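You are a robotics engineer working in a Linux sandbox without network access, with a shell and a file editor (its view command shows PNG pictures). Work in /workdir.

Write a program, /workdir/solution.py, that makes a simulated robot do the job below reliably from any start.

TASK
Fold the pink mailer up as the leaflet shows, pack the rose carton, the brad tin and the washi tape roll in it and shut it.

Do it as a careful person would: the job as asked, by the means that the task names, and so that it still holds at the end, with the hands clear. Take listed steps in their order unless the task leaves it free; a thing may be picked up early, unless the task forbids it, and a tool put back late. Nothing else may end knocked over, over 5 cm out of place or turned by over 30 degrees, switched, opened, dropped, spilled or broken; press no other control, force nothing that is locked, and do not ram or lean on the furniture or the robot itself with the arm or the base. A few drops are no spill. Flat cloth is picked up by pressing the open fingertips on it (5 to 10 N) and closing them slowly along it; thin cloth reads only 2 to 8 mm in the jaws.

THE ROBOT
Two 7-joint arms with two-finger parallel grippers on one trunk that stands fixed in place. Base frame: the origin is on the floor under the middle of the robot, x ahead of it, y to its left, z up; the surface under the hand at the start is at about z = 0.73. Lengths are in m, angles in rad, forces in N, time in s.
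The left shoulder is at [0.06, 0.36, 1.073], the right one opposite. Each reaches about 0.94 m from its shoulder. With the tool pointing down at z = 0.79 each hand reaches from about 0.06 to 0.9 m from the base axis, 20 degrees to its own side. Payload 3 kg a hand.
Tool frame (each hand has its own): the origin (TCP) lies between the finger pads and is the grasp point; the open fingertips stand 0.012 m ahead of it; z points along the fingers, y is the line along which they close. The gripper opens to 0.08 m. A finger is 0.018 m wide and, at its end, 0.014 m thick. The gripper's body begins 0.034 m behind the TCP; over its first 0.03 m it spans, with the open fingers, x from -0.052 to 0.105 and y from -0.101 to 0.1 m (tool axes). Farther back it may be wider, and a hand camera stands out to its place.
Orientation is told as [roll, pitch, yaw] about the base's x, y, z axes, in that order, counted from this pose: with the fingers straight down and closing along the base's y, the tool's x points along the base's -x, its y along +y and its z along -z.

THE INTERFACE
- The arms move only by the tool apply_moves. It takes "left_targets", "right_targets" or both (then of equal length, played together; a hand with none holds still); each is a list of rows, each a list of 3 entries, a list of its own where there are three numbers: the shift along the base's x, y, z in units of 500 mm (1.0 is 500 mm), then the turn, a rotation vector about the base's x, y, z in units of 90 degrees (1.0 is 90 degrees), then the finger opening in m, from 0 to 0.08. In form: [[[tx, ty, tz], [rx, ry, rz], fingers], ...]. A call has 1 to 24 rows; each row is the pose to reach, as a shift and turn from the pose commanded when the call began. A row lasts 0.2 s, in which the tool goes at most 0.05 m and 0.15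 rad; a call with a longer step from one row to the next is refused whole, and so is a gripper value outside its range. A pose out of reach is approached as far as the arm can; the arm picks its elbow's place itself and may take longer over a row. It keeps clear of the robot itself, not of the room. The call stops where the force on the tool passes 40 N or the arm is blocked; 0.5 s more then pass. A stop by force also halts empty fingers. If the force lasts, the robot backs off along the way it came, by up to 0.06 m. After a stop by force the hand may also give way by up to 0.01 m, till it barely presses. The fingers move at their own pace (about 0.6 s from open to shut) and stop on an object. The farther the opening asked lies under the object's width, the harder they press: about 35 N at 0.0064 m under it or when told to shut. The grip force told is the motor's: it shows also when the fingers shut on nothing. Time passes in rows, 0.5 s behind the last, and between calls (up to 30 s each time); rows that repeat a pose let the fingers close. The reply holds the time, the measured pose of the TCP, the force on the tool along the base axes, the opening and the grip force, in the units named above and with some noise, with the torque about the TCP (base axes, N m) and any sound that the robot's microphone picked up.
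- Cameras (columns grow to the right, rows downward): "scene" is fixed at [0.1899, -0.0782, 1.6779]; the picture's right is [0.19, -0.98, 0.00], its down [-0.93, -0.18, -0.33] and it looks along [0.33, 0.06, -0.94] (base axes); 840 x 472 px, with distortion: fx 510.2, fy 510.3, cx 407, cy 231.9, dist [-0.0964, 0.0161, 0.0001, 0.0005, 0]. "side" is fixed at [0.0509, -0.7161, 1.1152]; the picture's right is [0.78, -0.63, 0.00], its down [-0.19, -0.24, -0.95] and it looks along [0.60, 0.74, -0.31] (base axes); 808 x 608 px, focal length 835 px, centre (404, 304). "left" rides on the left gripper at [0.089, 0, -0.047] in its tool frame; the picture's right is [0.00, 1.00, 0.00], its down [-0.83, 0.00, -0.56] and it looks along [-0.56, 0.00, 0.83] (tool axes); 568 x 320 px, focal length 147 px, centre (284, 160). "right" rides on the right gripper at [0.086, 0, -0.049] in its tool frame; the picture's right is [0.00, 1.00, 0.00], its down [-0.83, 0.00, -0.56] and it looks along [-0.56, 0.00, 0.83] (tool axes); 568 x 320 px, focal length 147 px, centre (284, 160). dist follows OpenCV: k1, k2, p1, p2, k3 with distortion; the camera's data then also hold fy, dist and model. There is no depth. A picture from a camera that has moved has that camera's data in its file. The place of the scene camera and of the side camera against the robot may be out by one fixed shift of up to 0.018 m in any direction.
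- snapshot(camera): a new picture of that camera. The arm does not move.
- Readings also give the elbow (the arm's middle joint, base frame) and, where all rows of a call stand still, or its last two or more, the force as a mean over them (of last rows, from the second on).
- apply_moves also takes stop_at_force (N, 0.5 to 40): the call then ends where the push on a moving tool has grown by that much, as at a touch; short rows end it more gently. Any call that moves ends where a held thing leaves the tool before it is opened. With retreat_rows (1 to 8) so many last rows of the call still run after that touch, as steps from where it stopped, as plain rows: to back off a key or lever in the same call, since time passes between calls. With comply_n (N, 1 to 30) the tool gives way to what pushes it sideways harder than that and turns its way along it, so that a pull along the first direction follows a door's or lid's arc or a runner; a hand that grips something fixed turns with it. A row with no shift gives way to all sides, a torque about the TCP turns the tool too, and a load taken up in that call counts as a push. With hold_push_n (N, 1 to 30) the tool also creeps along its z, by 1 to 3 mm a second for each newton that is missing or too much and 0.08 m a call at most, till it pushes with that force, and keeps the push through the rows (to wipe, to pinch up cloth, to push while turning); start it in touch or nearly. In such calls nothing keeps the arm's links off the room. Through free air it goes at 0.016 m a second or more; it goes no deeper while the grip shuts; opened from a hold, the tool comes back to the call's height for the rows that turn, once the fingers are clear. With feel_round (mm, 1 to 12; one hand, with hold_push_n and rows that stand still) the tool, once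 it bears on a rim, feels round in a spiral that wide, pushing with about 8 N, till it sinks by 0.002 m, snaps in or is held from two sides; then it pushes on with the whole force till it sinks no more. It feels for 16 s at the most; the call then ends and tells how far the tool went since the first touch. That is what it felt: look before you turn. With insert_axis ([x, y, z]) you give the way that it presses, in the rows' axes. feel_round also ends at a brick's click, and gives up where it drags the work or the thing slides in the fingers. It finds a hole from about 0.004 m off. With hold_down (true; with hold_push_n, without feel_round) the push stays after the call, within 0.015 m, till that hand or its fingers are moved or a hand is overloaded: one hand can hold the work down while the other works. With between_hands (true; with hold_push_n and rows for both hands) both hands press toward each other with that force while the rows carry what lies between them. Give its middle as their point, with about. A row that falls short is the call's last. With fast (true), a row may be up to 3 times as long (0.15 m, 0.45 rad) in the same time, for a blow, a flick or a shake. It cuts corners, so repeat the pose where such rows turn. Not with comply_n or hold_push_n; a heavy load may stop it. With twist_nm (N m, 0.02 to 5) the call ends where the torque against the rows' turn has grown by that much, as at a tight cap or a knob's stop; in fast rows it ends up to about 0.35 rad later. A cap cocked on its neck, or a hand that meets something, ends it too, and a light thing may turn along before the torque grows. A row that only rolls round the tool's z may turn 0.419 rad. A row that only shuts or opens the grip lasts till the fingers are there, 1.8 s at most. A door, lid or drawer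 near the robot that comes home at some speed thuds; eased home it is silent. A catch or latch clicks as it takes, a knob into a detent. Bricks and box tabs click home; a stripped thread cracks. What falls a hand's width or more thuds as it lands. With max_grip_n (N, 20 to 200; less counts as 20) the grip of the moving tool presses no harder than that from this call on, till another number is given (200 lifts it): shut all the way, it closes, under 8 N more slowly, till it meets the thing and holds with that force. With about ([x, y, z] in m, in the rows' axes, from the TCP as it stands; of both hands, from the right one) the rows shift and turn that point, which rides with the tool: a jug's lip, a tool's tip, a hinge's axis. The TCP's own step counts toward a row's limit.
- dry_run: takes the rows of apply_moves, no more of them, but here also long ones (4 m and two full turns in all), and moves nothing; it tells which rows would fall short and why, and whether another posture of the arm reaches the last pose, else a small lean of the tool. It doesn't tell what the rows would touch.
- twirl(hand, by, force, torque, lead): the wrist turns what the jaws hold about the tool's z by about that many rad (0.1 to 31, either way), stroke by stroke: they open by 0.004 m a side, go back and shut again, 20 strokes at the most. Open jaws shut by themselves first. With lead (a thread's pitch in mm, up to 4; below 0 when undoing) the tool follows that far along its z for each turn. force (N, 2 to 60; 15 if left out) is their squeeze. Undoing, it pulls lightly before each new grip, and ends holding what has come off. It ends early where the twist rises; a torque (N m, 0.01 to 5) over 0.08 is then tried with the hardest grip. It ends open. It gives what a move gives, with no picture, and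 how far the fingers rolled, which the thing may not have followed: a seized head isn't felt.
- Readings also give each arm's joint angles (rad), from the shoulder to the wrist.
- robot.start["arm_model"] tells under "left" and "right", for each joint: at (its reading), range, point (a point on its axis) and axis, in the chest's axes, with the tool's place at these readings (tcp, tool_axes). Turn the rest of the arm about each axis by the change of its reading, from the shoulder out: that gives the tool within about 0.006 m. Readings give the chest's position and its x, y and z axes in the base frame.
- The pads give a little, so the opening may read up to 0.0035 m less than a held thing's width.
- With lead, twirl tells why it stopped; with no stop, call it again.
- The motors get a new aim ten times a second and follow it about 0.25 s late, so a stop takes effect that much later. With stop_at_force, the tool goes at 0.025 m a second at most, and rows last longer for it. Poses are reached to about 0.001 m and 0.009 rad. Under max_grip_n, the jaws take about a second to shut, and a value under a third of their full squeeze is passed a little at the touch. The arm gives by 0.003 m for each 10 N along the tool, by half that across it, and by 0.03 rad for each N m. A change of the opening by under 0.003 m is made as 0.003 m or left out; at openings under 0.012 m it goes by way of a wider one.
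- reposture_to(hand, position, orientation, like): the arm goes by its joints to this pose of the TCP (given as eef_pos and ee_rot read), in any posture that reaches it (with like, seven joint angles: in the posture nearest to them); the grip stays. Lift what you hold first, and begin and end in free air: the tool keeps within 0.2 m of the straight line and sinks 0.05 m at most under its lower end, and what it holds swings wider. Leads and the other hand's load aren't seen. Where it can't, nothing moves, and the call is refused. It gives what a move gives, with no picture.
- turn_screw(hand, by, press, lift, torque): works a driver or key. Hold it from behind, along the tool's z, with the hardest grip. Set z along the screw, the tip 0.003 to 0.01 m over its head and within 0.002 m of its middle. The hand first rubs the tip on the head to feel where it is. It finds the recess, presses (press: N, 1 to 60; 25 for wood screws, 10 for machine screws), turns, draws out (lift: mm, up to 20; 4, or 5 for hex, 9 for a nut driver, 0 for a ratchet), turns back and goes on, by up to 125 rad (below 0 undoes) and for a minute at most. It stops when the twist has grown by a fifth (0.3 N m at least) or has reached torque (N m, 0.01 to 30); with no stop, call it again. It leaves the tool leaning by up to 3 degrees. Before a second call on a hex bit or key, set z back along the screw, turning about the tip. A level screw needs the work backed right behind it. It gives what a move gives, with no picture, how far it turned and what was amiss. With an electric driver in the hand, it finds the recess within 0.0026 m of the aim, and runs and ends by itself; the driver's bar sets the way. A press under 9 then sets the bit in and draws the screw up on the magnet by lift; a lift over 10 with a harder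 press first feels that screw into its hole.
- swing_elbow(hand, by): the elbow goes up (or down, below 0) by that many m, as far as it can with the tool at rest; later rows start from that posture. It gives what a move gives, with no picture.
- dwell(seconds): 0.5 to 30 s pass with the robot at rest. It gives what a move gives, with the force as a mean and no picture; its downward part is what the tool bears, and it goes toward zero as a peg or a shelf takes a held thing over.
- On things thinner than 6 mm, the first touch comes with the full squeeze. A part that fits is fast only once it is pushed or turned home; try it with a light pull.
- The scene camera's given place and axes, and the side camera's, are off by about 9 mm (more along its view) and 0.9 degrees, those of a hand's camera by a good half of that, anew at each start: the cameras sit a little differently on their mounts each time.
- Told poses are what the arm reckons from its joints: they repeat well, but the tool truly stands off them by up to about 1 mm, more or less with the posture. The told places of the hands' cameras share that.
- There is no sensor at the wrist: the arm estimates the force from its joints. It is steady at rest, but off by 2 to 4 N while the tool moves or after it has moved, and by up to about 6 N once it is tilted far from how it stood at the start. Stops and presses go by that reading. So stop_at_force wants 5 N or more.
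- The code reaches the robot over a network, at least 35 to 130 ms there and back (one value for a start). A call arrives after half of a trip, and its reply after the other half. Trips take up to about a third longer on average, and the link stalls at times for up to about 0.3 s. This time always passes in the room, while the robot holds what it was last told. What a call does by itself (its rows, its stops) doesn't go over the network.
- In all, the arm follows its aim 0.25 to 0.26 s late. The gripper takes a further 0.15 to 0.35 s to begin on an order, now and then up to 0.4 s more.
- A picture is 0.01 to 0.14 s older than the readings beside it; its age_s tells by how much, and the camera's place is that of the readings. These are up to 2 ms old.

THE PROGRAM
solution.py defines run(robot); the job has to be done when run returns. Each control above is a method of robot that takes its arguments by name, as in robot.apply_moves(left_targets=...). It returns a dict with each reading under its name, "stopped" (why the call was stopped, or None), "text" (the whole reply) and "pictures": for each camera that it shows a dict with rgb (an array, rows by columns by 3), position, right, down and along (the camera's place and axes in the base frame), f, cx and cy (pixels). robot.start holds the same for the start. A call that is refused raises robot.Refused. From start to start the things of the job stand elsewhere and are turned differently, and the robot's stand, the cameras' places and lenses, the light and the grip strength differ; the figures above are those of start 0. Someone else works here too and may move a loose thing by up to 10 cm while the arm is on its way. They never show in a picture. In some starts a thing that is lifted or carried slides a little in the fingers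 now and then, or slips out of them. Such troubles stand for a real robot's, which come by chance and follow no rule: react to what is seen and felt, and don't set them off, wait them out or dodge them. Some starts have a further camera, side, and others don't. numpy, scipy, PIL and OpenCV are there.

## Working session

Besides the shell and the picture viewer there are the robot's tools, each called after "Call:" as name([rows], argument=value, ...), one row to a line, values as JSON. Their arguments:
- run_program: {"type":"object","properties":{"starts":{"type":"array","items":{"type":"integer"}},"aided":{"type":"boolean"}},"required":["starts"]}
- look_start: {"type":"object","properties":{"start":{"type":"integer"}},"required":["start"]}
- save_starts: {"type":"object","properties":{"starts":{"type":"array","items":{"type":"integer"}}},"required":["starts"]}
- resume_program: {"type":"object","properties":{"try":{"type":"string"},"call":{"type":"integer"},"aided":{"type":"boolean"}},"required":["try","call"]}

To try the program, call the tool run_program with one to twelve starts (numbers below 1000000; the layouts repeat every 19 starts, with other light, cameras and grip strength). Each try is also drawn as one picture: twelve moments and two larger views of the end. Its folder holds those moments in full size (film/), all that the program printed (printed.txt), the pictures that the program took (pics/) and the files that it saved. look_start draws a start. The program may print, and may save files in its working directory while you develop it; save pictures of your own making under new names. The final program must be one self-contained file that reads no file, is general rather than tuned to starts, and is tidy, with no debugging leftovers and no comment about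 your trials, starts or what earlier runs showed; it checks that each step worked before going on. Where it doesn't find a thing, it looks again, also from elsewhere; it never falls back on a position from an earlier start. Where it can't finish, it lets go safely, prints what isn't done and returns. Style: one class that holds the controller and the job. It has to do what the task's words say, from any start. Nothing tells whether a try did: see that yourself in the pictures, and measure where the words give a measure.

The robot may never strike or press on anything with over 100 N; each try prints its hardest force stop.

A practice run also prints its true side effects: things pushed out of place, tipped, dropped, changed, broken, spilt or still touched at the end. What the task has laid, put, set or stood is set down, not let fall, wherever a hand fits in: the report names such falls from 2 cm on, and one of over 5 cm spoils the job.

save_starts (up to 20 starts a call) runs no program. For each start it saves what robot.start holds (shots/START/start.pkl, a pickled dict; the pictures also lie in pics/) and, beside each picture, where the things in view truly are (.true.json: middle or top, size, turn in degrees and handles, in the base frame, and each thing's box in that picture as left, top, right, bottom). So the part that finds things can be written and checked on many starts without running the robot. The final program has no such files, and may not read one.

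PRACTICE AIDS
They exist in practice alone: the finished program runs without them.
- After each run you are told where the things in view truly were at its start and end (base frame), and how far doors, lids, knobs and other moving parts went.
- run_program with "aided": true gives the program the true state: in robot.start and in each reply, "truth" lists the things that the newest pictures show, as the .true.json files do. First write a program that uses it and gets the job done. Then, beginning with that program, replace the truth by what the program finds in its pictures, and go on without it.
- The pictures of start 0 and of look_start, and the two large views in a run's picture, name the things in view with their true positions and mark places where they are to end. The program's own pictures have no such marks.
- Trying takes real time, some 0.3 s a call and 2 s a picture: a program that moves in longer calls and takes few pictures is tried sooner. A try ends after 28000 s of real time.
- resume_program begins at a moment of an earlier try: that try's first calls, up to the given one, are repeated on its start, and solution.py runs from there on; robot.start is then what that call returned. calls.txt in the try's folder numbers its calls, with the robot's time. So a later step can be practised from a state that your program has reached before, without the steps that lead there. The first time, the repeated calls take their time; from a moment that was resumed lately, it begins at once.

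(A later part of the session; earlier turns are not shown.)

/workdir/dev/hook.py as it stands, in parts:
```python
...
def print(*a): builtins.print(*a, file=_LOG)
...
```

```bash
cd /workdir; cat src/3_vision.py src/4_things.py
```

```text
    # ------------------------------------------------------------------ pictures

    def picture(self, camera):
        """A new picture, with its camera's place, colour maps, and a mask of what the hands leave in view."""
        shot = self.robot.snapshot(camera=camera)['pictures'][camera]
        view = {
            'camera': camera, 'rgb': cv2.GaussianBlur(shot['rgb'].astype(np.float32), (0, 0), .7),
            'place': (vec(*shot['position']) - vec(0, 0, TABLE_HEIGHT)) * 1000,
            'axes': np.array([shot['right'], shot['down'], shot['along']], float),
            'focal': vec(shot['f'], shot.get('fy', shot['f'])), 'middle': vec(shot['cx'], shot['cy']) - .5,
            'lens': shot.get('dist'), 'hands': {hand: self.measured(hand) for hand in HANDS},
        }
        view['open'] = self.hand_mask(view)
        rgb = self.balanced(view)
        red, green, blue = np.log(rgb + 8).transpose(2, 0, 1)
        warm, cool = red - green, blue - green
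        pink = np.clip((np.minimum(warm, .75 * warm + 2.5 * cool) + .02) / .16, 0, 1) * (cool < .1 + .5 * warm)
        return {**view, 'rgb': rgb, 'warm': warm, 'cool': cool, 'pink': pink, 'rosy': rgb @ np.float32([1, -2.5, 1.5])}

    def balanced(self, view):
        """A picture without its camera's colour cast, which is learnt from the table in that camera's first one."""
        camera, rgb = view['camera'], view['rgb']
        if camera not in self.gains:
            table, seen, _ = self.from_above(view, 'rgb', (615, -100), (370, 800), 10)
            colour = np.log(table[seen] + 8)
            self.gains[camera] = np.exp(TABLE_TINT - np.median(colour - colour[:, 1:2], 0)).astype(np.float32)
        return np.where(rgb.min(2, keepdims=True) > 240, rgb, (rgb + 8) * self.gains[camera] - 8)

    def camera_pose(self, view, mounts=None):
        correction = (mounts or self.mounts)[view['camera']]
        axes = Rotation.from_rotvec(correction[3:], degrees=True).as_matrix() @ view['axes']
        return view['place'] + correction[:3] @ view['axes'], axes

    def project(self, view, points, mounts=None):
        """The pixels of world points, and their depths."""
        place, axes = self.camera_pose(view, mounts)
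        local = (points - place) @ axes.T
        flat = local[..., :2] / np.maximum(local[..., 2:], 1)
        if view['lens'] is not None:
            k1, k2, _, _, k3 = view['lens']
            square = np.minimum((flat ** 2).sum(-1, keepdims=True), 1.5)
            flat = flat * (1 + k1 * square + k2 * square ** 2 + k3 * square ** 3)
        return view['middle'] + view['focal'] * flat, local[..., 2]

    @staticmethod
    def sample(image, pixels):
        pixels = np.clip(pixels, -1e4, 1e4).astype(np.float32)
        return cv2.remap(image, pixels[..., 0], pixels[..., 1], cv2.INTER_LINEAR)

    def hand_mask(self, view):
        mask = np.ones(view['rgb'].shape[:2], np.float32)
        for hand, (place, axes, opening) in view['hands'].items():
            blocks = [((-34, -105, -100), (34, 105, -31))]
            for sign in (-1, 1):
                blocks += [((-12, sign * (opening / 2 - 3), -12), (12, sign * (opening / 2 + 20), 15)),
                           ((-14, sign * (opening / 2 - 3), -34), (14, sign * (opening / 2 + 30), -8))]
            if hand != view['camera']:
                blocks += [((-58, -55, -330), (55, 55, -56)), ((30, -22, -92), (115, 22, -36))]
            for low, high in blocks:
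                points = np.stack(np.meshgrid(*np.linspace(low, high, 5).T), -1).reshape(-1, 3)
                pixels, depth = self.project(view, points @ axes.T + place)
                if (depth > 15).sum() > 2:
                    cv2.fillConvexPoly(mask, cv2.convexHull(pixels[depth > 15].astype(np.int32)), 0)
        return mask

    def from_above(self, view, key, middle, size, cell, height=0.):
        """One of a picture's maps on a level plane (rows along y, columns along x), and where it is seen."""
        xs, ys = (middle[i] + cell * np.arange(-int(size[i] / 2 / cell), int(size[i] / 2 / cell) + 1) for i in (0, 1))
        grid = np.dstack([*np.meshgrid(xs, ys), np.full((len(ys), len(xs)), height)])
        pixels, depth = self.project(view, grid)
        return self.sample(view[key], pixels), (self.sample(view['open'], pixels) > .99) & (depth > 20), grid

    def vantage(self, hand, middle, apart=125, height=200, turn=0):
        """A pose from which a hand's camera looks in at a place from that hand's side."""
        sign = 1 if hand == 'left' else -1
        heading = rz(sign * (90 + turn))
        place = vec(middle[0], middle[1] + sign * apart, height) + heading @ vec(50, 0, 0)
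        return place, heading @ ry(13) @ rz(180) @ DOWN, 80

    # ------------------------------------------------------------------ the mailer's model in pictures

    @staticmethod
    def sample_pattern():
        """A map of the flat blank by panel number, and points along the panels' rims with their outward normals."""
        pattern, rim = np.zeros((600, 600), np.uint8), []
        for number, (_, _, _, outline) in enumerate(PANELS.values()):
            corners = np.array(outline, float)
            cv2.fillPoly(pattern, [np.round(corners + 300).astype(np.int32)], number + 1)
            way = np.sign(cv2.contourArea(corners.astype(np.float32), True))
            for start, end in zip(corners, np.roll(corners, -1, 0)):
                length = np.linalg.norm(end - start)
                normal, count = way * vec(end[1] - start[1], start[0] - end[0]) / length, int(length / 5) + 1
                rim += [(number, *(start + (end - start) * (i + .5) / count), *normal) for i in range(count)]
        rim = np.array(rim)
        numbers = rim[:, 0].astype(int)
        beyond = np.round(rim[:, 1:3] + 1.4 * rim[:, 3:5] + 300).astype(int)
        names = list(PANELS)
        joined = [other > 0 and (PANELS[names[own]][0] == names[other - 1] or PANELS[names[other - 1]][0] == names[own])
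                  for own, other in zip(numbers, pattern[beyond[:, 1], beyond[:, 0]])]
        return pattern, {'panel': numbers, 'point': np.c_[rim[:, 1:3], np.full(len(rim), CARD / 2)],
                         'normal': np.c_[rim[:, 3:5], np.zeros(len(rim))], 'crease': np.array(joined)}

    @staticmethod
    def placed_panels(box, folds):
        frames, heading = panel_frames(folds).values(), rz(box[2])
        return (np.array([heading @ axes for axes, _ in frames]),
                np.array([heading @ shift for _, shift in frames]) + vec(box[0], box[1], 0))

    def silhouette(self, view, panels, shrink=1):
        numbers = self.rim['panel']
        points = np.einsum('nij,nj->ni', panels[0][numbers], self.rim['point']) + panels[1][numbers]
        pixels, depth = self.project(view, points)
        pixels = (np.clip((pixels + .5) / shrink - .5, -2000, 2000) * 8).astype(np.int32)
        mask = np.zeros([size // shrink for size in view['pink'].shape], np.uint8)
        for number in range(len(PANELS)):
            outline = pixels[(numbers == number) & (depth > 10)]
            if len(outline) > 2:
                cv2.fillPoly(mask, [outline], 1, shift=3)
        return mask

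    def search_shape(self, views, loose, stray):
        """Bring the model's silhouette over the pink of the pictures, by trying shifts and fold angles."""
        votes = [cv2.resize((2 * view['pink'] - 1) * view['open'], None, fx=.5, fy=.5, interpolation=cv2.INTER_AREA)
                 for view in views]
        expected = dict(self.folds)

        def score(box, folds):
            panels = self.placed_panels(box, folds)
            cover = sum(vote[self.silhouette(view, panels, 2) > 0].sum() for view, vote in zip(views, votes))
            return cover - sum(.6 * abs(folds[name] - expected[name]) for name in loose)

        if stray > 32:
            shifts = [vec(x, y, turn) for x in range(-120, 121, 24) for y in range(-120, 121, 24)
                      for turn in range(-45, 46, 15)]
            self.box = self.box + max(shifts, key=lambda shift: score(self.box + shift, self.folds))
        best = score(self.box, self.folds)
        for size in [size for size in (32, 16, 8, 4, 2) if size <= stray] or [0]:
            for _ in range(8 if size else 0):
                trials = [self.box + sign * size * step for step in np.diag([1, 1, .4]) for sign in (-1, 1)]
                scores = [score(box, self.folds) for box in trials]
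                if max(scores) <= best:
                    break
                best, self.box = max(scores), trials[int(np.argmax(scores))]
            if size == 8 and 'back' in loose and 'lid' in loose:
                shapes = [{**self.folds, 'back': a, 'lid': b} for a in range(0, 91, 9) for b in range(-54, 91, 9)]
                self.folds = max([self.folds] + shapes, key=lambda folds: score(self.box, folds))
                best = score(self.box, self.folds)
            for name in loose if size <= 8 else ():
                angles = self.folds[name] + vec(-7, -3, 3, 7)
                if size in (8, 0) or size == stray:
                    angles = np.r_[angles, np.arange(-60 if name == 'lid' else 0, 116, 8)]
                for angle in angles:
                    trial = score(self.box, {**self.folds, name: angle})
                    if trial > best:
                        best, self.folds[name] = trial, angle

    def visible_rim(self, view, panels):
        """The rim points at which a picture should change from pink to something else."""
        numbers, eye = self.rim['panel'], self.camera_pose(view)[0]
        eyes = np.einsum('nji,nj->ni', panels[0], eye - panels[1])
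        sight = eyes[numbers] - self.rim['point']
        sight /= np.linalg.norm(sight, axis=1, keepdims=True)
        facing = np.sign(sight[:, 2:]) * vec(0, 0, 1)
        toward = (sight * self.rim['normal']).sum(1, keepdims=True)
        round_fold = self.rim['normal'] * np.abs(sight[:, 2:]) - facing * toward
        round_fold /= np.linalg.norm(round_fold, axis=1, keepdims=True) + 1e-9
        local = self.rim['point'] + CARD / 2 * np.where(self.rim['crease'][:, None], round_fold, facing)

        def placed(points):
            return np.einsum('nij,nj->ni', panels[0][numbers], points) + panels[1][numbers]

        points = placed(local)
        pixels, depth = self.project(view, points)
        tangent = self.project(view, placed(local + np.cross(vec(0, 0, 1), self.rim['normal'])))[0] - pixels
        outward = self.project(view, placed(local + self.rim['normal']))[0] - pixels
        normal = tangent[:, ::-1] * (1, -1) / (np.linalg.norm(tangent, axis=1, keepdims=True) + 1e-9)
        normal *= np.sign((normal * outward).sum(1, keepdims=True))
        seen = (depth > 25) & (np.abs(sight[:, 2]) > .12)
        for offset in (-4, 4):
            seen &= self.sample(view['open'], (pixels + offset * normal)[None])[0] > .99
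        for number, (axes, shift, own_eye) in enumerate(zip(*panels, eyes)):
            ray = (points - shift) @ axes - own_eye
            share = (CARD / 2 - own_eye[2]) / np.where(np.abs(ray[:, 2]) < 1e-6, 1e-6, ray[:, 2])
            cells = np.clip(own_eye[:2] + share[:, None] * ray[:, :2] + 300.5, 0, 599).astype(int)
            seen &= ~((numbers != number) & (share > 0) & ((1 - share) * depth > 2.5)
                      & (self.pattern[cells[:, 1], cells[:, 0]] == number + 1))
        mask = self.silhouette(view, panels)
        outline = self.sample(mask, (pixels + 3 * normal)[None])[0] == 0
        cut_face = ~self.rim['crease'] & (toward[:, 0] * CARD * view['focal'][0] > 1.2 * depth)
        keep = np.flatnonzero(seen & (outline | cut_face))
        return {'index': keep, 'local': local[keep], 'pixel': pixels[keep], 'normal': normal[keep],
                'weight': np.where(outline[keep], 1, .4)}

    def match_rim(self, view, panels, reach):
        """The visible rim points, each with the nearby place where the pink of the picture ends."""
        rim = self.visible_rim(view, panels)
        if not len(rim['index']):
            return None
        steps = np.arange(-reach - 2, reach + 2.1, .5)
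        lines = rim['pixel'][:, None] + steps[:, None] * rim['normal'][:, None]
        along = rim['normal'][:, None, ::-1] * (1, -1)
        pink, rosy = (np.mean([self.sample(view[key], lines + i * along) for i in (-1, 0, 1)], 0)
                      for key in ('pink', 'rosy'))
        drop = pink[:, :-8] - np.minimum(pink[:, 8:], pink[:, 6:-2])
        slope = rosy[:, 2:-6] - rosy[:, 6:-2]
        merit = np.clip(drop - .3, 0, .5) * np.clip(slope, 0, None) * np.exp(-.5 * (steps[4:-4] / reach) ** 2)
        best, each = np.clip(merit.argmax(1), 1, merit.shape[1] - 2), np.arange(len(merit))
        before, peak, after = (slope[each, best + i] for i in (-1, 0, 1))
        fine = np.clip((after - before) / np.maximum(2 * (2 * peak - before - after), 1e-3), -1.5, 1.5)
        rim['found'] = rim['pixel'] + (steps[4:-4][best] + .5 * fine - GLOW)[:, None] * rim['normal']
        rim['matched'] = merit[each, best] > .5
        return rim

    def fit_model(self, views, slack, cameras=(), reaches=(8, 5, 3, 2, 2)):
        """Fit the mailer's place, the folds named in slack and these cameras' mounts to the edges in pictures.

        Tells what share of the model's outline the hands' cameras found."""
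        names = list(slack)

        def unpack(values):
            mounts = dict(zip(cameras, values[3 + len(names):].reshape(-1, 6)))
            return values[:3], {**self.folds, **dict(zip(names, values[3:]))}, {**self.mounts, **mounts}

        def misses(values):
            box, folds, mounts = unpack(values)
            axes, shifts = self.placed_panels(box, folds)
            parts = []
            for view, rim in matches:
                numbers = self.rim['panel'][rim['index']]
                points = np.einsum('nij,nj->ni', axes[numbers], rim['local']) + shifts[numbers]
                parts.append(((self.project(view, points, mounts)[0] - rim['found']) * rim['normal']).sum(1))
            return np.concatenate(parts)

        values = np.concatenate([self.box, [self.folds[name] for name in names], *(self.mounts[c] for c in cameras)])
        prior = np.r_[values[:3 + len(names)], np.zeros(6 * len(cameras))]
        spread = np.r_[5, 5, 3, list(slack.values()), [6, 6, 6, .7, .7, .7] * len(cameras)]
        for reach in reaches:
            panels = self.placed_panels(self.box, self.folds)
            matches = [(view, rim) for view in views for rim in [self.match_rim(view, panels, reach)] if rim]
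            if not matches:
                return 0.
            weight, matched = (np.concatenate([rim[key] for _, rim in matches]) for key in ('weight', 'matched'))
            near = np.concatenate([np.full(len(rim['index']), view['camera'] in HANDS) for view, rim in matches])
            miss = misses(values)
            jacobian = np.array([(misses(values + .05 * unit) - miss) / .05 for unit in np.eye(len(values))]).T
            change = np.zeros(len(values))
            for cut in reach * vec(1.5, 1, .8, .7):
                trust = np.where(near, .5, 1) * weight * matched
                trust *= np.clip(1 - ((miss + jacobian @ change) / cut) ** 2, 0, 1) ** 2
                change = -np.linalg.solve((jacobian.T * trust) @ jacobian + np.diag(spread ** -2.),
                                          (jacobian.T * trust) @ miss + (values - prior) / spread ** 2)
            values = values + change
            self.box, self.folds, self.mounts = unpack(values)
        return (weight * near) @ (matched & (np.abs(miss + jacobian @ change) < 1.2)) / max(weight @ near, 1)

    def look(self, *loose, stray=8):
        """Measure the mailer with all cameras. The folds named may be far from what is expected."""
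        views = [self.picture(camera) for camera in CAMERAS]
        box, folds, fits = self.box, self.folds, []
        for reach in (stray, 32, 120):
            self.box, self.folds = box.copy(), dict(folds)
            self.search_shape(views[:2], loose, reach)
            fits.append((self.fit_model(views, self.slack(loose)) - .05 * len(fits), self.box, self.folds))
            if fits[-1][0] > .68:
                break
        match, self.box, self.folds = max(fits, key=lambda fit: fit[0])
        if match < .43:
            self.box, self.folds = box, folds
            raise RuntimeError('the mailer is not seen as expected')

    def slack(self, loose):
        """How far each fold may be off: little while it is still flat or is locked in the box."""
        return {name: 10 if name in loose else 1 if self.fixed(name) or abs(angle) < 3 else 4
                for name, angle in self.folds.items()}

    def fixed(self, name):
        """Whether a latched side holds this fold square."""
        return any(name in ('front', 'back') or name.startswith(SIDES[side]) and 'wing' not in name
                   for side in self.locked)

    def note_latch(self, side):
        self.locked.add(side)
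        self.folds.update({name: 90 for name in self.folds if self.fixed(name)}, front=89, back=88)

    # ------------------------------------------------------------------ finding the blank and the free table

    def footprint(self, yaw, cell):
        half = int(290 / cell)
        mask = np.zeros((2 * half + 1, 2 * half + 1), np.float32)
        for _, _, _, outline in PANELS.values():
            corners = np.array(outline) @ rz(yaw)[:2, :2].T / cell + half
            cv2.fillPoly(mask, [np.round(corners).astype(np.int32)], 1)
        return mask

    def match_blank(self, views):
        """The place of the flat blank in these pictures, or None."""
        layers = [self.from_above(view, 'pink', (550, -50), (900, 1400), 8, CARD) for view in views]
        pink, grid = np.max([layer * seen for layer, seen, _ in layers], 0), layers[0][2]
        best, box = .55, None
        for yaw in range(-270, 90, 5):
            shape = self.footprint(yaw, 8)
            kernel = (2 * shape - cv2.dilate(shape, np.ones((7, 7)))) / shape.sum()
            _, score, _, (column, row) = cv2.minMaxLoc(cv2.filter2D(pink, -1, kernel, borderType=cv2.BORDER_CONSTANT))
            if score > best:
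                best, box = score, vec(*grid[row, column, :2], yaw)
        return box

    def find_blank(self):
        """Find the flat blank, and learn from pictures of it how the hands' cameras truly sit."""
        self.move({hand: [(vec(480, -300 * side, 300), DOWN, 80)] for side, hand in SIDES.items()})
        for middle in ((470, -130), (430, -250), (500, 0), (470, -130)):
            for hand in HANDS:
                self.swing_to(hand, self.vantage(hand, middle, 170, 300), 40)
            views = [self.picture(camera) for camera in CAMERAS]
            self.box = self.match_blank(views)
            if self.box is None:
                continue
            middle = self.world((vec(0, 45, 0), DOWN, 0))[0]
            middle[0] = np.clip(middle[0], 450, 540)
            for turn in (65, 0, -65):
                self.move({hand: [self.vantage(hand, middle, 130, 220, turn)] for hand in HANDS})
                views += [self.picture(hand) for hand in HANDS]
            self.mounts = {camera: np.zeros(6) for camera in CAMERAS}
            self.search_shape(views[3:], (), 16)
            if self.fit_model(views, {}, CAMERAS, (12, 8, 8, 5, 3, 2, 2)) > .75:
                self.map_table(views)
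                return
        raise RuntimeError('the flat mailer was not found')

    def map_table(self, views):
        """Mark what is not bare table, by the vote of several pictures, and find the board with the things on it."""
        against, total, green = 0, 0, 0
        for view in views:
            warm, seen, grid = self.from_above(view, 'warm', (550, -100), (800, 1500), 5)
            cool, light = (self.from_above(view, key, (550, -100), (800, 1500), 5)[0] for key in ('cool', 'rgb'))
            local = np.clip((grid - vec(*self.box[:2], 0)) @ rz(self.box[2]) + 300, 0, 599).astype(int)
            blank, around = (cv2.dilate(self.pattern, np.ones((size, size)))[local[..., 1], local[..., 0]] > 0
                             for size in (25, 70))
            table, light = around & ~blank & seen, light.sum(2)
            if table.sum() < 100:
                continue
            warm, cool = warm - np.median(warm[table]), cool - np.median(cool[table])
            other = (np.hypot(warm, cool) > .16) | (light < .35 * np.median(light[table]))
            against, total, green = against + (other & seen & ~blank), total + seen, green + (seen & (warm < -.2))
        self.obstacles = cv2.medianBlur((against > .55 * total).astype(np.uint8), 3), grid
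        count, _, stats, middles = cv2.connectedComponentsWithStats((green > .5 * total).astype(np.uint8))
        if count > 1:
            self.board = grid[0, 0, :2] + 5 * middles[1 + stats[1:, cv2.CC_STAT_AREA].argmax()]

    def free_spot(self, wish, near, far, left, right, nearest=440):
        """The place closest to the wish that has so much bare table before, behind, left and right of it."""
        blocked, grid = self.obstacles
        kernel = np.ones(((left + right) // 5 + 1, (near + far) // 5 + 1), np.float32)
        crowding = cv2.filter2D(blocked.astype(np.float32), -1, kernel, anchor=(near // 5, right // 5))
        offset = grid[..., :2] - wish
        cost = 4 * crowding + np.hypot(2 * offset[..., 0], offset[..., 1])
        cost[(np.abs(grid[..., 1] - self.box[1]) > 300) | (grid[..., 0] < nearest)] = np.inf
        return grid[np.unravel_index(cost.argmin(), cost.shape)][:2]

    # ------------------------------------------------------------------ finding the three things

    def thing_scores(self, view, middle, size, height):
        """For each thing and heading, a map of how well its top fits the picture on a level plane."""
        rgb, seen, grid = self.from_above(view, 'rgb', middle, (size, size), CELL, height)
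        colour = np.log(rgb + 8)
        warm, cool = colour[..., 0] - colour[..., 1], colour[..., 2] - colour[..., 1]
        slopes = [cv2.Sobel(cv2.GaussianBlur(colour, (0, 0), .7), -1, *order) / 8 for order in ((1, 0), (0, 1))]
        inside = cv2.erode(seen.astype(np.uint8), np.ones((5, 5)))
        x, y = np.meshgrid(*[CELL * np.arange(-25, 26)] * 2)
        radius, bearing = np.hypot(x, y), np.degrees(np.arctan2(y, x))

        def edges(heading):
            across, along = (np.linalg.norm(slopes[0] * cos(angle) + slopes[1] * sin(angle), axis=2)
                             for angle in (heading, heading + 90))
            return inside * across / (across + along + .05)

        def mean_under(image, shape):
            return cv2.filter2D(image.astype(np.float32), -1, (shape / shape.sum()).astype(np.float32),
                                borderType=cv2.BORDER_CONSTANT)

        def all_of(parts):
            return np.exp(np.mean(np.log(np.clip(parts, .02, None)), 0))

        def line(distance):
            return np.exp(-.5 * distance ** 2)

        ring = all_of([mean_under(edges(heading), line(radius - 22) * (np.abs(wrap(bearing - heading)) < 15))
                       for heading in range(0, 360, 30)])
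        purple = seen & (warm + cool > .2) & (np.minimum(warm, cool) > .02)
        pale = seen & (warm + cool < .2) & (np.abs(warm) < .17) & (cool > -.3)
        scores = {'washi tape roll': [(0, ring * mean_under(purple, line(radius - 19.5)))], 'rose carton': [],
                  'brad tin': [(0, ring * mean_under(pale, np.abs(radius - 18) < 1.5))]}
        for yaw in range(0, 180, 5):
            along, across = x * cos(yaw) + y * sin(yaw), y * cos(yaw) - x * sin(yaw)
            pairs = (edges(yaw), along, 27, across, 10), (edges(yaw + 90), across, 20, along, 13)
            outline = [mean_under(image, line(out - way * reach) * (np.abs(beside - part * length) < .9 * length))
                       for image, out, reach, beside, length in pairs for way in (-1, 1) for part in (-1, 1)]
            border = (np.abs(along) < 24) & (np.abs(across) < 17) & ((np.abs(along) > 20) | (np.abs(across) > 13))
            scores['rose carton'].append((yaw, all_of(outline) * mean_under(pale, border)))
        return scores, grid

    def spot_things(self, middle, size):
        """Note the place, heading and footing of each thing that the left hand's camera shows around a place.

        The room that the hand will need there is marked as taken."""
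        view, top = self.picture('left'), 20.5
        scores, grid = self.thing_scores(view, middle, size, CARD + top)
        green = self.from_above(view, 'warm', middle, (size, size), CELL, BOARD)[0] < -.12
        eye, free = self.camera_pose(view)[0], np.ones(green.shape)
        for name, least in (('washi tape roll', .5), ('rose carton', .5), ('brad tin', .42)):
            yaw, score = max(scores[name], key=lambda pair: (pair[1] * free).max())
            score = score * free
            if score.max() > least:
                distance = np.linalg.norm(grid - grid[np.unravel_index(score.argmax(), score.shape)], axis=2)
                peak = np.clip(score - .85 * score.max(), 0, None) * (distance < 4)
                place = np.tensordot(peak, grid, 2) / peak.sum()
                floor = CARD if self.inside(place) else BOARD * (green[np.abs(distance - 34) < 4].mean() > .3)
                place = eye + (place - eye) * (eye[2] - floor - top) / (eye[2] - place[2])
                self.things[name] = vec(*place[:2], yaw, floor)
                free = free * (distance > 34)
                if not self.inside(place):
                    blocked, table = self.obstacles
                    blocked[np.all(np.abs(table[..., :2] - place[:2] + (45, 0)) < (75, 25), 2)] = 1
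```

```bash
cd /workdir; cat src/5_fold.py src/7_run.py
```

```text
    # ------------------------------------------------------------------ moves that several steps share

    def stand_back(self, *hands):
        """Take free hands up and out to where their cameras see the whole mailer."""
        low = {hand: self.aim[hand] for hand in hands if self.aim[hand][0][2] < 160}
        if low:
            self.move({hand: [shifted(pose, x=max(380 - pose[0][0], 0), z=165 - pose[0][2])]
                       for hand, pose in low.items()}, leeway=100)
        for hand in hands:
            self.swing_to(hand, self.vantage(hand, (max(self.box[0], 400), self.box[1])), 40)

    def pin_down(self, hand, pose, newtons, side=1):
        """Set the fingertips down at a pose and press."""
        self.anchor, unloaded = hand, self.force(hand)[2]
        self.go(hand, settling(pose, newtons / 10), side, step=30)
        if not self.press_down(hand, unloaded + newtons, 10):
            raise RuntimeError('the fingertips found nothing to press on')

    def feel_table(self, poses):
        """Touch down at world poses beside the blank. Tells for each hand how much higher than reckoned it lands."""
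        self.move({hand: settling(pose, 1.2) for hand, pose in poses.items()}, step=30)
        heights = {hand: self.measured(hand)[0][2] - pose[0][2] for hand, pose in poses.items()}
        if max(heights.values()) > 2.4:
            raise RuntimeError('a fingertip came down on something')
        return {hand: max(height, .2) for hand, height in heights.items()}

    def meet_edge(self, hand, pose, way):
        """Creep along the table against the card's edge, expected at a pose, and correct the box's place by it."""
        way = rz(self.box[2]) @ way
        goal = self.world(pose)
        self.move({hand: [shifted(goal, *(-distance * way)) for distance in (7, 5, 4)]}, step=2)
        if not self.creep(hand, .5 * way, 5 - self.force(hand) @ way, 24):
            raise RuntimeError('the finger did not meet the edge of the card')
        self.box[:2] += (self.aim[hand][0] - goal[0])[:2]

    def let_up(self, hand):
        if self.pressing == hand:
            self.pressing = None
            self.relax(hand)
        self.lift(hand, 18, step=4)

    def pinch(self, hand, pose, side=1):
        """Close the jaws on card in steps, and make sure that it is between them."""
        self.go(hand, jaws(pose, *np.arange(pose[2] - 13, 5, -13), 0, 0, 0), side)
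        if not 1.5 < self.measured(hand)[2] < 6:
            raise RuntimeError('the jaws did not close on the card')

    @staticmethod
    def front_grip(angle, opening=0):
        """The grip near the front wall's end that leaves the box's right side free."""
        return on_panel('front', {'front': angle}, (-55, -94.5, CARD / 2)), rx(90 - angle) @ ry(-28) @ DOWN, opening

    def move_holder(self, poses, **options):
        self.move({SIDES[-self.holder]: [self.world(pose, self.holder, self.grip_box) for pose in poses]}, **options)

    def lean_front(self, angle):
        self.move_holder([self.front_grip(a) for a in sweep(self.grip_angle, angle, 4)])
        self.folds['front'] = self.grip_angle = angle

    def hold_front(self, side):
        """Take the front wall with the hand that does not work on this side."""
        hand = SIDES[-side]
        if self.holder == side and self.measured(hand)[2] > 1.5:
            return
        if self.holder:
            self.stand_back(self.release_front())
        above = drawn_back(self.front_grip(min(self.folds['front'], 77), 40), 70)
        self.swing_to(hand, self.world(shifted(above, z=20), side), 55)
        self.look('front')
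        entry, grip = self.front_grip(min(self.folds['front'], 78), 40), self.front_grip(self.folds['front'], 40)
        self.go(hand, [drawn_back(entry, 70), entry, grip], side, step=25)
        self.pinch(hand, grip, side)
        self.holder, self.anchor, self.grip_box, self.grip_angle = side, hand, self.box.copy(), self.folds['front']

    def release_front(self):
        """Let go of the front wall where it will rest, and tell which hand is free now."""
        if not self.locked:
            self.lean_front(80)
        grip = self.front_grip(self.grip_angle, 30)
        self.move_holder([grip] * 3 + [shifted(grip, y=-15, z=55), (vec(-130, -60, 190), DOWN, 30)], step=30)
        hand, self.holder = SIDES[-self.holder], None
        return hand

    def carry(self, spot, yaw=-90):
        """Slide the mailer by its front wall to a spot, the free hand keeping it in view."""
        start, held, grip = self.box.copy(), self.grip_box.copy(), self.front_grip(self.grip_angle)
        hand, worker = SIDES[-self.holder], SIDES[self.holder]
        way = vec(*(spot - start[:2]), wrap(yaw - start[2]))
        if np.abs(way).max() > 4:
            paths = {hand: [], worker: []}
            for share in sweep(0, 1, 1 / max(np.hypot(*way[:2]) / 25, abs(way[2]) / 5)):
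                self.box = start + share * way
                self.grip_box = self.box + rz(share * way[2]) @ (held - start)
                paths[hand].append(self.world(grip, self.holder, self.grip_box))
                paths[worker].append(self.vantage(worker, self.box))
            self.move(paths)
        self.move_holder([shifted(grip, z=-3)], step=2)
        self.look()
        if self.measured(hand)[2] < 1.5:
            raise RuntimeError('the front wall slipped out of the jaws')

    def put_back(self, spot, side):
        """Bring the mailer to a spot and heading, and leave it free there."""
        self.things = {}
        self.hold_front(side)
        self.carry(spot[:2], spot[2])
        self.stand_back(self.release_front())

    def present(self, side, angle, room):
        """Hold the mailer, its front wall at this angle, where a hand has so much room beside this side."""
        self.hold_front(side)
        self.lean_front(angle)
        other = 215 if self.folds[f'{SIDES[-side]} outer'] < 30 else 200
        left, right = (other, room) if side > 0 else (room, other)
        self.carry(self.free_spot((495, -60), 75, 110, left, right, nearest=490))

    # ------------------------------------------------------------------ folding

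    def blank_spot(self, wall):
        """Where the blank has room for raising this wall: for both walls, if the table has such a place."""
        left, right = (190, 270) if wall == 'front' else (130, 375)
        spot = self.free_spot(self.free_spot((485, -60), 95, 230, 190, 375), 95, 230, left, right)
        return vec(*spot, self.box[2] + wrap(-150 - self.box[2]) - 30)

    def lies_at(self, spot, *within):
        return bool(np.all(np.abs(self.box - spot) < within))

    def turn_blank(self):
        """Set a fingertip of each hand in a corner of the blank and slide it round, till its lid lies to the right."""
        def in_corner(side, gap, height, share=0):
            point = 134 + gap, ends[side] * (63 + gap), table[hands[side]] + height
            return self.world(touching(point, rz(180) @ DOWN, (0, 0, 12), 0), side, self.box + share * (goal - self.box))

        def drive(*stops, **options):
            self.move({hand: [in_corner(side, *stop) for stop in stops] for side, hand in hands.items()}, **options)

        way = self.blank_spot('front') - self.box
        way /= np.ceil(max(abs(way[2]), 1) / 80)
        goal = self.box + way
        halfway = goal[2] - way[2] / 2
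        hands = {side: SIDES[side if sin(halfway) < 0 else -side] for side in SIDES}
        ends = {side: -np.sign((way @ rz(halfway))[1] + side * 134 * np.radians(way[2])) for side in SIDES}
        table = dict.fromkeys(HANDS, 0)
        self.stand_back(*HANDS)
        drive((9, 75), leeway=60)
        self.look()
        table = self.feel_table({hand: in_corner(side, 9, 0) for side, hand in hands.items()})
        drive((9, 1.3), (4, 1.3), *[(1.5, 1.3, share) for share in [0] + sweep(0, 1, .05)], step=9, turn_step=4)
        drive((5, 5, 1), (7, 30, 1), step=20)
        self.box = goal
        self.stand_back(*HANDS)
        self.look(stray=32)

    def raise_front(self):
        """Lift the front wall's edge by friction, get a finger behind it and bend it well past upright."""
        def by_edge(out, up):
            return touching((45, -51.5 - out, up), rx(-1) @ rz(180) @ DOWN, (0, -29, 12), 30)

        def by_face(out, up, tilt=0):
            return touching((35, -51.5 - out, up), rx(tilt) @ rz(90) @ DOWN, (-9, 0, 12), 30)

        def pushing(angle):
            tilt = interp(angle, (25, 60, 90, 140), (0, 15, 22, 22))
            return by_face(*chain_end([52.5], [angle], tilt, interp(angle, (15, 65, 140), (9, 10, 7))), tilt)

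        def hold():
            return touching((-15, 29, CARD), rx(-17) @ rz(-90) @ DOWN, (8, 0, 11.5), 80)

        self.swing_to('left', self.world(by_edge(90, 130)), 35)
        self.swing_to('right', self.world(shifted(hold(), y=30, z=120)))
        self.look('front')
        self.pin_down('right', hold(), 20)
        if self.folds['front'] < 12:
            self.go('left', [by_edge(70, 120)])
            low = self.feel_table({'left': self.world(by_edge(59, 0))})['left'] + .3
            self.meet_edge('left', by_edge(51, low), vec(0, 1, 0))
            arc = [by_edge(*chain_end([interp(a, (5, 20), (51, 50))], [a], 0)) for a in sweep(0, 52, 3)]
            self.go('left', arc + [by_edge(48, 47), by_edge(70, 50)])
        self.go('left', [by_face(75, 50), by_face(62, 20)])
        self.go('left', [by_face(58, 5), pushing(15)], step=4)
        self.go('left', [pushing(angle) for angle in sweep(15, 153, 4) + [153] * 3 + sweep(153, 60, 8)] + [by_face(50, 130)])
        self.let_up('right')
        self.folds.update({'front': 77, 'left front ear': -10, 'right front ear': -10})
        self.stand_back(*HANDS)
        self.look('front')

    def prop_lid(self):
        """Lift the lid's far end by friction, then push it on till the back wall stays a little up."""
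        def by_edge(out, up):
            return touching((20, 51.5 + out, up), DOWN, (0, -14, 12), 0)

        def by_face(out, up, tilt=0):
            return touching((20, 51.5 + out, max(up, 2.5 + 18 * sin(tilt))), rx(-tilt) @ rz(-90) @ DOWN, (-9, 0, 12), 20)

        def propping(angle):
            bend = interp(angle - self.folds['back'], (0, 20, 70), (0, 14, 38))
            shape = angle, self.folds['lid'] + bend, self.folds['tuck'] + bend / 4
            tilt = interp(chain_end(LID_CHAIN, shape)[1], (16, 34, 60), (0, 20, 28))
            return by_face(*chain_end(LID_CHAIN, shape, tilt, 25), tilt)

        def measure(*loose):
            self.swing_to('right', self.vantage('right', self.world((vec(0, 70, 0), DOWN, 0))[0]))
            self.look(*loose)

        def end_is_down():
            return on_panel('tuck', self.folds, (0, 250, 0))[2] < 9

        if end_is_down():
            self.swing_to('right', self.world(by_edge(205, 170)))
            low = self.feel_table({'right': self.world(by_edge(205, 0))})['right'] + .3
            self.meet_edge('right', by_edge(196.6, low), vec(0, -1, 0))
            self.go('right', [by_edge(*chain_end(LID_CHAIN, (a, 1.15 * a, .35 * a), 0, 0, interp(a, (10, 22), (2, 5))))
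                              for a in sweep(0, 12, 1) + sweep(12, 22, 2) + sweep(22, 5, 3)])
            self.go('right', [by_edge(215, 35), by_edge(215, 150)], step=20)
            felt, self.folds['lid'] = self.box.copy(), 12
            measure('lid')
            if end_is_down():
                raise RuntimeError('the end of the lid did not come up')
            if self.lies_at(felt, 7, 7, 3):
                self.box = felt
        first = self.folds['back']
        self.swing_to('right', self.world(shifted(propping(first), y=25, z=120)))
        self.go('right', [shifted(propping(first), y=14, z=20)], step=30)
        self.go('right', [shifted(propping(first), y=12), propping(first)], step=4)
        self.go('right', [propping(angle) for angle in sweep(first, first + 12, 1) + sweep(first + 12, 65, 1.5)])
        self.go('right', [by_face(40, 182, 28), by_face(110, 190, 28)], step=30)
        self.folds.update(back=31, lid=18)
        measure('back', 'lid')

    def raise_back(self):
        """Prop the lid up, take it by a wing and bend the back wall well past upright."""
        def by_wing(back, lid, opening=0, taut=0):
            axes, shift = panel_frames({'back': back, 'lid': lid})['lid']
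            return axes @ vec(-93, 170 + taut, CARD / 2) + shift, axes @ rz(35) @ rx(90) @ rz(180), opening

        def hauling(angle):
            trailing = interp(angle, (back, max(back + 1, 70), 90, 145), (lid + 3, min(lid, 10), -10, -100))
            return by_wing(angle, trailing, 0, interp(angle, (45, 65, 100, 125), (0, 3.5, 3.5, 0)))

        def wing_is_low():
            return by_wing(self.folds['back'], self.folds['lid'])[0][2] < 65

        hold = touching((25, -27, CARD), rx(17) @ rz(90) @ DOWN, (8, 0, 11.5), 80)
        if not self.lies_at(self.blank_spot('back'), 35, 20, 20):
            self.put_back(self.blank_spot('back'), 1)
        self.swing_to('left', self.world(shifted(hold, y=-30, z=130)))
        self.look()
        self.pin_down('left', hold, 19)
        for _ in range(2):
            if wing_is_low():
                self.prop_lid()
        if wing_is_low():
            raise RuntimeError('the lid did not stay up')
        back, lid = self.folds['back'], self.folds['lid']
        self.swing_to('right', self.world(shifted(drawn_back(by_wing(back, lid + 8, 80), 90), z=20)))
        self.go('right', [drawn_back(by_wing(back, lid + 5, 80), 50), by_wing(back, lid + 3, 80)], step=20)
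        self.pinch('right', by_wing(back, lid + 3, 80))
        self.go('right', [hauling(a) for a in sweep(back, 145, 3) + [145] * 2]
                + [by_wing(145, a) for a in sweep(-100, -70, 6)])
        self.let_up('left')
        self.go('left', [shifted(hold, y=-10, z=45), shifted(hold, y=-130, z=110)])
        self.go('right', [by_wing(a, -70) for a in sweep(145, 164, 3) + [164] * 3])
        self.go('right', [by_wing(a, interp(a, (83, 164), (-40, -70))) for a in sweep(164, 83, 5)])
        self.go('right', jaws(by_wing(83, -40), 50, 50, 50) + [drawn_back(by_wing(83, -40, 50), 90)])
        self.folds.update({'back': 79, 'lid': -46, 'left back ear': -14, 'right back ear': -14})
        self.lift('right', 50)
        self.stand_back(*HANDS)
        self.look('back', 'lid')

    def fold_ears(self, side):
        """Sweep this side's two ears in, well past square."""
        def bearing(axes, normal, half, reach):
            facing = np.clip(4 * normal @ axes, -1, 1)
            return 9 * facing[0], half + reach * facing[1], 12

        def at_back(angle, gap=0):
            wall = interp(angle, (-20, 20, 90, 160), (self.folds['back'], 87, 86, 84))
            frame, shift = panel_frames({'back': wall, 'right back ear': angle})['right back ear']
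            spot = vec(interp(angle, (0, 60), (116, 114)), interp(angle, (45, 110), (77.5, 70)), -gap)
            opening = interp(angle, (15, 45, 90), (60, 36, 24))
            axes = (ry(interp(angle, (45, 110), (0, 12))) @ rz(interp(angle, (15, 75, 135), (0, -75, -85)))
                    @ ry(interp(angle, (0, 30, 75, 110, 150), (30, 28, 12, 10, 16))) @ rz(180) @ DOWN)
            return touching(frame @ spot + shift, axes, bearing(axes, frame[:, 2], -opening / 2 - 7, 7), opening)

        def at_front(angle, gap=0):
            frame, shift = panel_frames({'front': 88, 'right front ear': angle})['right front ear']
            axes = ry(interp(angle, (90, 160), (15, 22))) @ rz(100) @ DOWN
            return touching(frame @ vec(113, -77.5, -gap) + shift, axes, bearing(axes, frame[:, 2], 0, 14), 0)

        hand = SIDES[side]
        self.present(side, 88, 290)
        behind = at_back(-20, 12)
        self.swing_to(hand, self.world(shifted(behind, x=50, z=100), side), 40)
        self.go(hand, [shifted(behind, x=50, z=21), behind, at_back(-20)], side, step=15)
        self.go(hand, [at_back(angle) for angle in sweep(-20, 170, 6) + [170] * 3 + sweep(170, 75, 10)], side)
        self.go(hand, [shifted(at_back(75, 6), z=70), shifted(at_front(-20, 6), z=70), at_front(-20, 6)], side, step=25)
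        self.go(hand, [at_front(angle) for angle in sweep(-20, 171, 6) + [171] * 3 + sweep(171, 75, 10)], side)
        self.folds.update({f'{hand} front ear': 86, f'{hand} back ear': 86, 'back': 88 if self.locked else 76})
        self.swept.add(side)
        self.stand_back(hand)
        self.look(f'{hand} front ear', f'{hand} back ear', 'back')

    def raise_side(self, side):
        """Tip the mailer a little, slip a slanting pad under this side and push its outer wall upright."""
        def ramp(x, z):
            return touching((x, -20, z), ry(42) @ rz(90) @ DOWN, (0, -40, 12), 80)

        def pushing(angle):
            out, up = chain_end(SIDE_CHAIN, (angle, interp(angle, (7, 35), (8, 22)), 0), 42, interp(angle, (20, 50), (10, 16)))
            return ramp(83.2 + out, up)

        hand = SIDES[side]
        self.present(side, 88, 285 if side < 0 else 345)
        self.swing_to(hand, self.world(ramp(215, 110), side), 35)
        grip, pivot = self.front_grip(88), vec(-83.2, 0, 0)
        self.move_holder([(pivot + ry(-7) @ (grip[0] - pivot), ry(-7) @ grip[1], 0)], turn_step=1.7)
        self.go(hand, [ramp(212, 40)], side, step=30)
        self.go(hand, [ramp(208, 18), ramp(185, 18)], side, step=8)
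        self.move_holder([grip, shifted(grip, z=-4)], step=3, turn_step=1.7)
        self.go(hand, [pushing(angle) for angle in sweep(7, 91, 4) + [80, 65, 50, 40]], side)
        self.go(hand, [shifted(pushing(40), x=50), shifted(pushing(40), x=105, z=10)], side)
        self.move_holder([grip])
        self.folds[f'{hand} outer'] = 44
        self.swept.discard(side)
        self.stand_back(hand)
        self.look(f'{hand} outer', f'{hand} top')

    def square_walls(self, side):
        """Press the fingertips on the corners of the far ears and draw both walls upright by them."""
        def corner(angle):
            return 51.5 + 51 * cos(angle) - 22 * sin(angle), CARD / 2 + 51 * sin(angle) + 22 * cos(angle)

        def drawing(share, down):
            front, back = (corner(interp(share, (0, .65), (min(self.folds[name], 84), 90))) for name in ('front', 'back'))
            point = interp(share, (0, .25), (-81, -78)), (back[0] - front[0]) / 2, (front[1] + back[1]) / 2 - down
            return touching(point, ry(-20) @ DOWN, (0, 0, 12), min(80, front[0] + back[0] - 7) - max(0, share - .65) * 36)

        hand = self.release_front()
        self.swing_to(hand, self.world(drawing(0, -80), side))
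        self.look('front', 'back', stray=0)
        self.pin_down(hand, drawing(0, 0), 18, side)
        down = self.world(drawing(0, 0), side)[0][2] - self.aim[hand][0][2]
        self.go(hand, [drawing(share, down) for share in sweep(0, 1, .07)], side)
        self.bear_down(hand, self.measured(hand)[2] + 7.5)

    def roll_side_in(self, side):
        """Roll this side's inner wall over the ears, between the two fingers, till its tab sits in the floor."""
        def straddling(x, z, tilt, opening, reach=0):
            return touching((x, -15, z), ry(tilt) @ rz(90) @ DOWN, (0, opening / 2 + reach, 12), opening)

        def lifting(angle, gap=0):
            bend, tilt = interp(angle, (25, 45, 80, 90), (10, 14, 50, 82)), interp(angle, (25, 60), (22, 36))
            out, up = chain_end(SIDE_CHAIN, (angle, .75 * bend, .25 * bend), tilt, 10)
            return straddling(83.2 + out + gap, up, tilt, interp(angle, (25, 60), (20, 52)), 14)

        def tucking(heading):
            clearing = np.degrees(np.arccos(np.clip(
                (54 * cos(270 - heading) + 1.5 * sin(270 - heading) - 51.6) / 6.8, -1, 1)))
            top = min(interp(heading, (180, 228), (66, 98)), clearing)
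            out, up = chain_end((53, 6.8, 39), (90, top, heading - 90 - top))
            tilt = interp(heading, (180, 215, 248), (36, 18, 0))
            return straddling(83.2 + out, up, tilt, (1.5 - out) / cos(tilt))

        def seat():
            """Squeeze the tab up to its slot, then press with the palm. Jaws that kept gripping would bear the push."""
            self.move({hand: jaws(self.aim[hand], 5.5, 5.5, 5.5, 9.5, 9.5, 9.5)})
            for _ in range(20):
                push = self.force(hand)[2] - unloaded
                if push > (14 if self.clicked else 17):
                    break
                self.lift(hand, -2 if push < 8 else -1)

        hand, first = SIDES[side], not self.locked
        again = self.folds[f'{hand} top'] + self.folds[f'{hand} inner'] > 60
        self.present(side, 88, 285 if side < 0 else 345)
        if again:
            if first:
                self.square_walls(side)
            self.swing_to(hand, self.world(shifted(tucking(176), x=60, z=100), side), 35)
            self.go(hand, [shifted(tucking(176), x=x, z=z) for x, z in ((55, 10), (30, 10), (10, 6))], side, step=15)
        else:
            self.swing_to(hand, self.world(shifted(lifting(30, 20), z=60), side), 35)
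            self.go(hand, [lifting(30, 20)] + [lifting(angle) for angle in [30] + sweep(30, 90, 4.5)], side)
        self.go(hand, [tucking(heading) for heading in (176, 178, 180, 180)], side, step=10)
        if first and not again:
            self.folds.update({f'{hand} outer': 91, f'{hand} top': 68, f'{hand} inner': 20,
                               f'{hand} front ear': 95, f'{hand} back ear': 95})
            self.square_walls(side)
        unloaded, self.clicked = self.force(hand)[2], False
        self.folds.update({f'{hand} outer': 50, f'{hand} top': 52, f'{hand} inner': 45})
        self.go(hand, [tucking(heading) for heading in sweep(180, 248, 4) + sweep(248, 270, 2) + [270] * 2], side)
        seat()
        for _ in range(2):
            if not self.clicked:
                self.go(hand, [tucking(270)], side, step=3)
                if first:
                    self.bear_down(self.pressing, self.aim[self.pressing][2] + 3.2)
                seat()
        self.lift(hand, 9, step=3)
        self.move({hand: jaws(self.aim[hand], 22, 30, 30 if self.clicked else 55)})
        self.lift(hand, 60, step=20)
        if first:
            self.let_up(SIDES[-side])
            self.stand_back(SIDES[-side])
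        else:
            self.move_holder([self.front_grip(self.grip_angle)])
        if not self.clicked:
            raise RuntimeError('the tab did not click home')
        self.note_latch(side)
        self.stand_back(hand)
        self.look('lid')
    # ------------------------------------------------------------------ the job

    def let_go(self):
        """Take the load off both hands, open them and draw them away from the mailer."""
        if self.pressing:
            self.relax(self.pressing)
        self.holder, self.pressing, self.laden = None, None, False
        for hand in sorted(HANDS, key=lambda hand: hand == self.anchor):
            pose = drawn_back(self.measured(hand), 3)[:2] + (min(self.measured(hand)[2] + 36, 80),)
            with suppress(RuntimeError):
                self.move({hand: jaws(pose, self.aim[hand][2])}, leeway=100)
                self.move({hand: [pose] * 4 + [drawn_back(pose, 50)]}, step=10, leeway=100, max_grip_n=200)

    def recover(self):
        """Let go, and measure the mailer afresh, from other places if need be."""
        self.let_go()
        self.things = {}
        creased = {name for name, angle in self.folds.items() if abs(angle) > 3} | {'front', 'back', 'lid'}
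        for turn in (0, 50, -50):
            with suppress(RuntimeError):
                self.stand_back(*HANDS)
                if turn:
                    self.move({hand: [self.vantage(hand, (480, self.box[1]), 150, 270, turn)] for hand in HANDS})
                self.look(*(name for name in self.folds if name in creased and not self.fixed(name)), stray=32)
                for side, name in SIDES.items():
                    if self.folds[f'{name} outer'] > 78:
                        self.note_latch(side)
                self.stand_back(*HANDS)
                return
        raise RuntimeError('the mailer is no longer found')

    def steps(self):
        """The job in its order: whether each step is seen to be done, its purpose, and the call that does it."""
        def bent(least, *names):
            return all(self.folds[name] > least for name in names)

        ears = {side: (f'{name} front ear', f'{name} back ear') for side, name in SIDES.items()}
        side_up = {side: bent(30, f'{name} outer') for side, name in SIDES.items()}
        walls_up = any(bent(30, ear) for ear in ears[-1] + ears[1])
        yield bent(25, 'front') or self.lies_at(self.blank_spot('front'), 15, 10, 7), 'turn the blank', self.turn_blank
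        yield walls_up or bent(60, 'front'), 'raise the front wall', self.raise_front
        yield walls_up or bent(60, 'back'), 'raise the back wall', self.raise_back
        for side in (1, -1):
            done = side_up[side] or side in self.swept and bent(55, *ears[side])
            yield done, f'fold the {SIDES[side]} ears in', self.fold_ears, side
        for side in (-1, 1):
            yield side_up[side], f'raise the {SIDES[side]} wall', self.raise_side, side
        for side in (1, -1):
            yield side in self.locked, f'roll the {SIDES[side]} wall in', self.roll_side_in, side
        closing = any(bent(20, name) for name in ('lid', 'left wing', 'right wing'))
        yield closing or self.set_out(), 'set the box out', self.put_back, self.packing_spot(), -1
        for name in THINGS:
            yield name in self.packed, f'pack the {name}', self.pack, name
        yield bent(20, 'lid') or bent(80, 'left wing', 'right wing'), 'fold the flaps', self.fold_flaps
        yield self.lid_home and bent(76, 'lid'), 'shut the lid', self.shut_lid

    def next_step(self):
        return next((step for done, *step in self.steps() if not done), None)

    def work(self):
        """Do the first step that is not done, till none is left."""
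        tries = Counter()
        for what, step, *arguments in iter(self.next_step, None):
            tries[what] += 1
            if tries[what] > ATTEMPTS:
                raise RuntimeError(f'could not {what}')
            try:
                step(*arguments)
            except RuntimeError as trouble:
                print(f'While trying to {what}: {trouble}')
                self.recover()

    def run(self):
        try:
            self.find_blank()
            self.work()
        except RuntimeError as trouble:
            print(f'Not done: {trouble}')
            self.let_go()
        else:
            print('The mailer is folded, packed and shut.')


def run(robot):
    MailerPacker(robot).run()
```

```bash
cd /workdir; ls runs/070_start55 runs/070_start55/film; python3 - <<'E'
import json,glob
for f in sorted(glob.glob('runs/070_start55/*.txt')): print(f)
E
grep -n -i -E 'basket' runs/070_start55/*.txt | cut -c1-300 | head; grep -n -E 'shut_lid|fold_flaps' runs/070_start55/log.txt | cut -c1-250| head; ls shots | head -30; cat /tmp/spots.py
```

```text
runs/070_start55:
calls.txt
film
film.png
find_0018.pkl
log.txt
look_0026.pkl
look_0037.pkl
look_0044.pkl
look_0078.pkl
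look_0083.pkl
look_0090.pkl
look_0099.pkl
look_0134.pkl
look_0143.pkl
look_0174.pkl
look_0194.pkl
look_0199.pkl
look_0207.pkl
look_0221.pkl
look_0230.pkl
look_0238.pkl
look_0252.pkl
look_0258.pkl
look_0274.pkl
look_0283.pkl
look_0291.pkl
look_0307.pkl
look_0312.pkl
look_0323.pkl
look_0346.pkl
look_0355.pkl
look_0363.pkl
look_0374.pkl
look_0408.pkl
look_0413.pkl
look_0421.pkl
look_0448.pkl
look_0453.pkl
look_0476.pkl
look_0492.pkl
look_0507.pkl
look_0520.pkl
look_0535.pkl
look_0548.pkl
look_0581.pkl
look_0588.pkl
look_0619.pkl
pics
printed.txt
solution.py
spot_0461.pkl
spot_0467.pkl
spot_0489.pkl
spot_0498.pkl
spot_0517.pkl
spot_0526.pkl
spot_0545.pkl
state_0018_turn_the_blank.pkl
state_0037_raise_the_front_wall.pkl
state_0078_raise_the_back_wall.pkl
state_0138_raise_the_back_wall.pkl
state_0194_fold_the_right_ears_in.pkl
state_0221_fold_the_left_ears_in.pkl
state_0252_raise_the_left_wall.pkl
state_0274_raise_the_right_wall.pkl
state_0307_roll_the_right_wall_in.pkl
state_0350_roll_the_right_wall_in.pkl
state_0408_roll_the_left_wall_in.pkl
state_0448_set_the_box_out.pkl
state_0456_pack_the_rose_carton.pkl
state_0492_pack_the_brad_tin.pkl
state_0520_pack_the_washi_tape_roll.pkl
state_0548_fold_the_flaps.pkl
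state_0581_shut_the_lid.pkl

runs/070_start55/film:
00_0s.png
01_77s.png
02_184s.png
03_319s.png
04_410s.png
05_495s.png
06_623s.png
07_656s.png
08_692s.png
09_725s.png
10_815s.png
11_873s.png
runs/070_start55/calls.txt
runs/070_start55/log.txt
runs/070_start55/printed.txt
81:  #581 t=815 fold_flaps 0.3s q=0.73  [ 479. -113.  -91.]  moved [-1.6  1.1 -0.6] err [-0.1 -0.6 -0.3] | Lwin 92 Rwin 104 | Lwin 92+5
84:  #619 t=872 shut_lid 0.3s q=0.75  [ 485. -113.  -91.]  moved [5.9 1.1 0.3] err [ 0.2 -1.7 -0.7] |  | Ltop 95-5 Linn 84+6
0
1
10
11
12
13
14
15
16
17
18
2
3
4
5
6
7
8
9
exec(open('/workdir/dev/off.py').read())
seen={}
for f in sorted(glob.glob('/workdir/runs/06[5-9]*/state_*turn_the_blank.pkl')+glob.glob('/workdir/runs/06[5-9]*/state_0018*.pkl')):
    n=int(f.split('start')[-1].split('/')[0]); seen[n%19]=f
for k in sorted(seen):
    st=pickle.load(open(seen[k],'rb')); j=Off(); j.__dict__.update({a:st[a] for a in ('obstacles','box','board')})
    T=json.load(open(glob.glob(f'/workdir/shots/{k}/pics/*scene.true.json')[0])); T=T['things'] if isinstance(T,dict) else T
    fr,bk=j.blank_spot('front'),j.blank_spot('back'); j.box=vec(*bk[:2],-90); p=j.packing_spot(); j.box=p
    th=[np.array(t['centre'][:2])*1000 for t in T if t['name'] in THINGS]
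    blocked,table=j.obstacles
    for place in th: blocked[np.all(np.abs(table[..., :2] - place[:2] + (45, 0)) < (75, 25), 2)] = 1
    print(k,fr[:2],bk[:2],'pack',p[:2],j.packing_spot()[:2],[j.in_box(t).round().tolist() for t in th])
```

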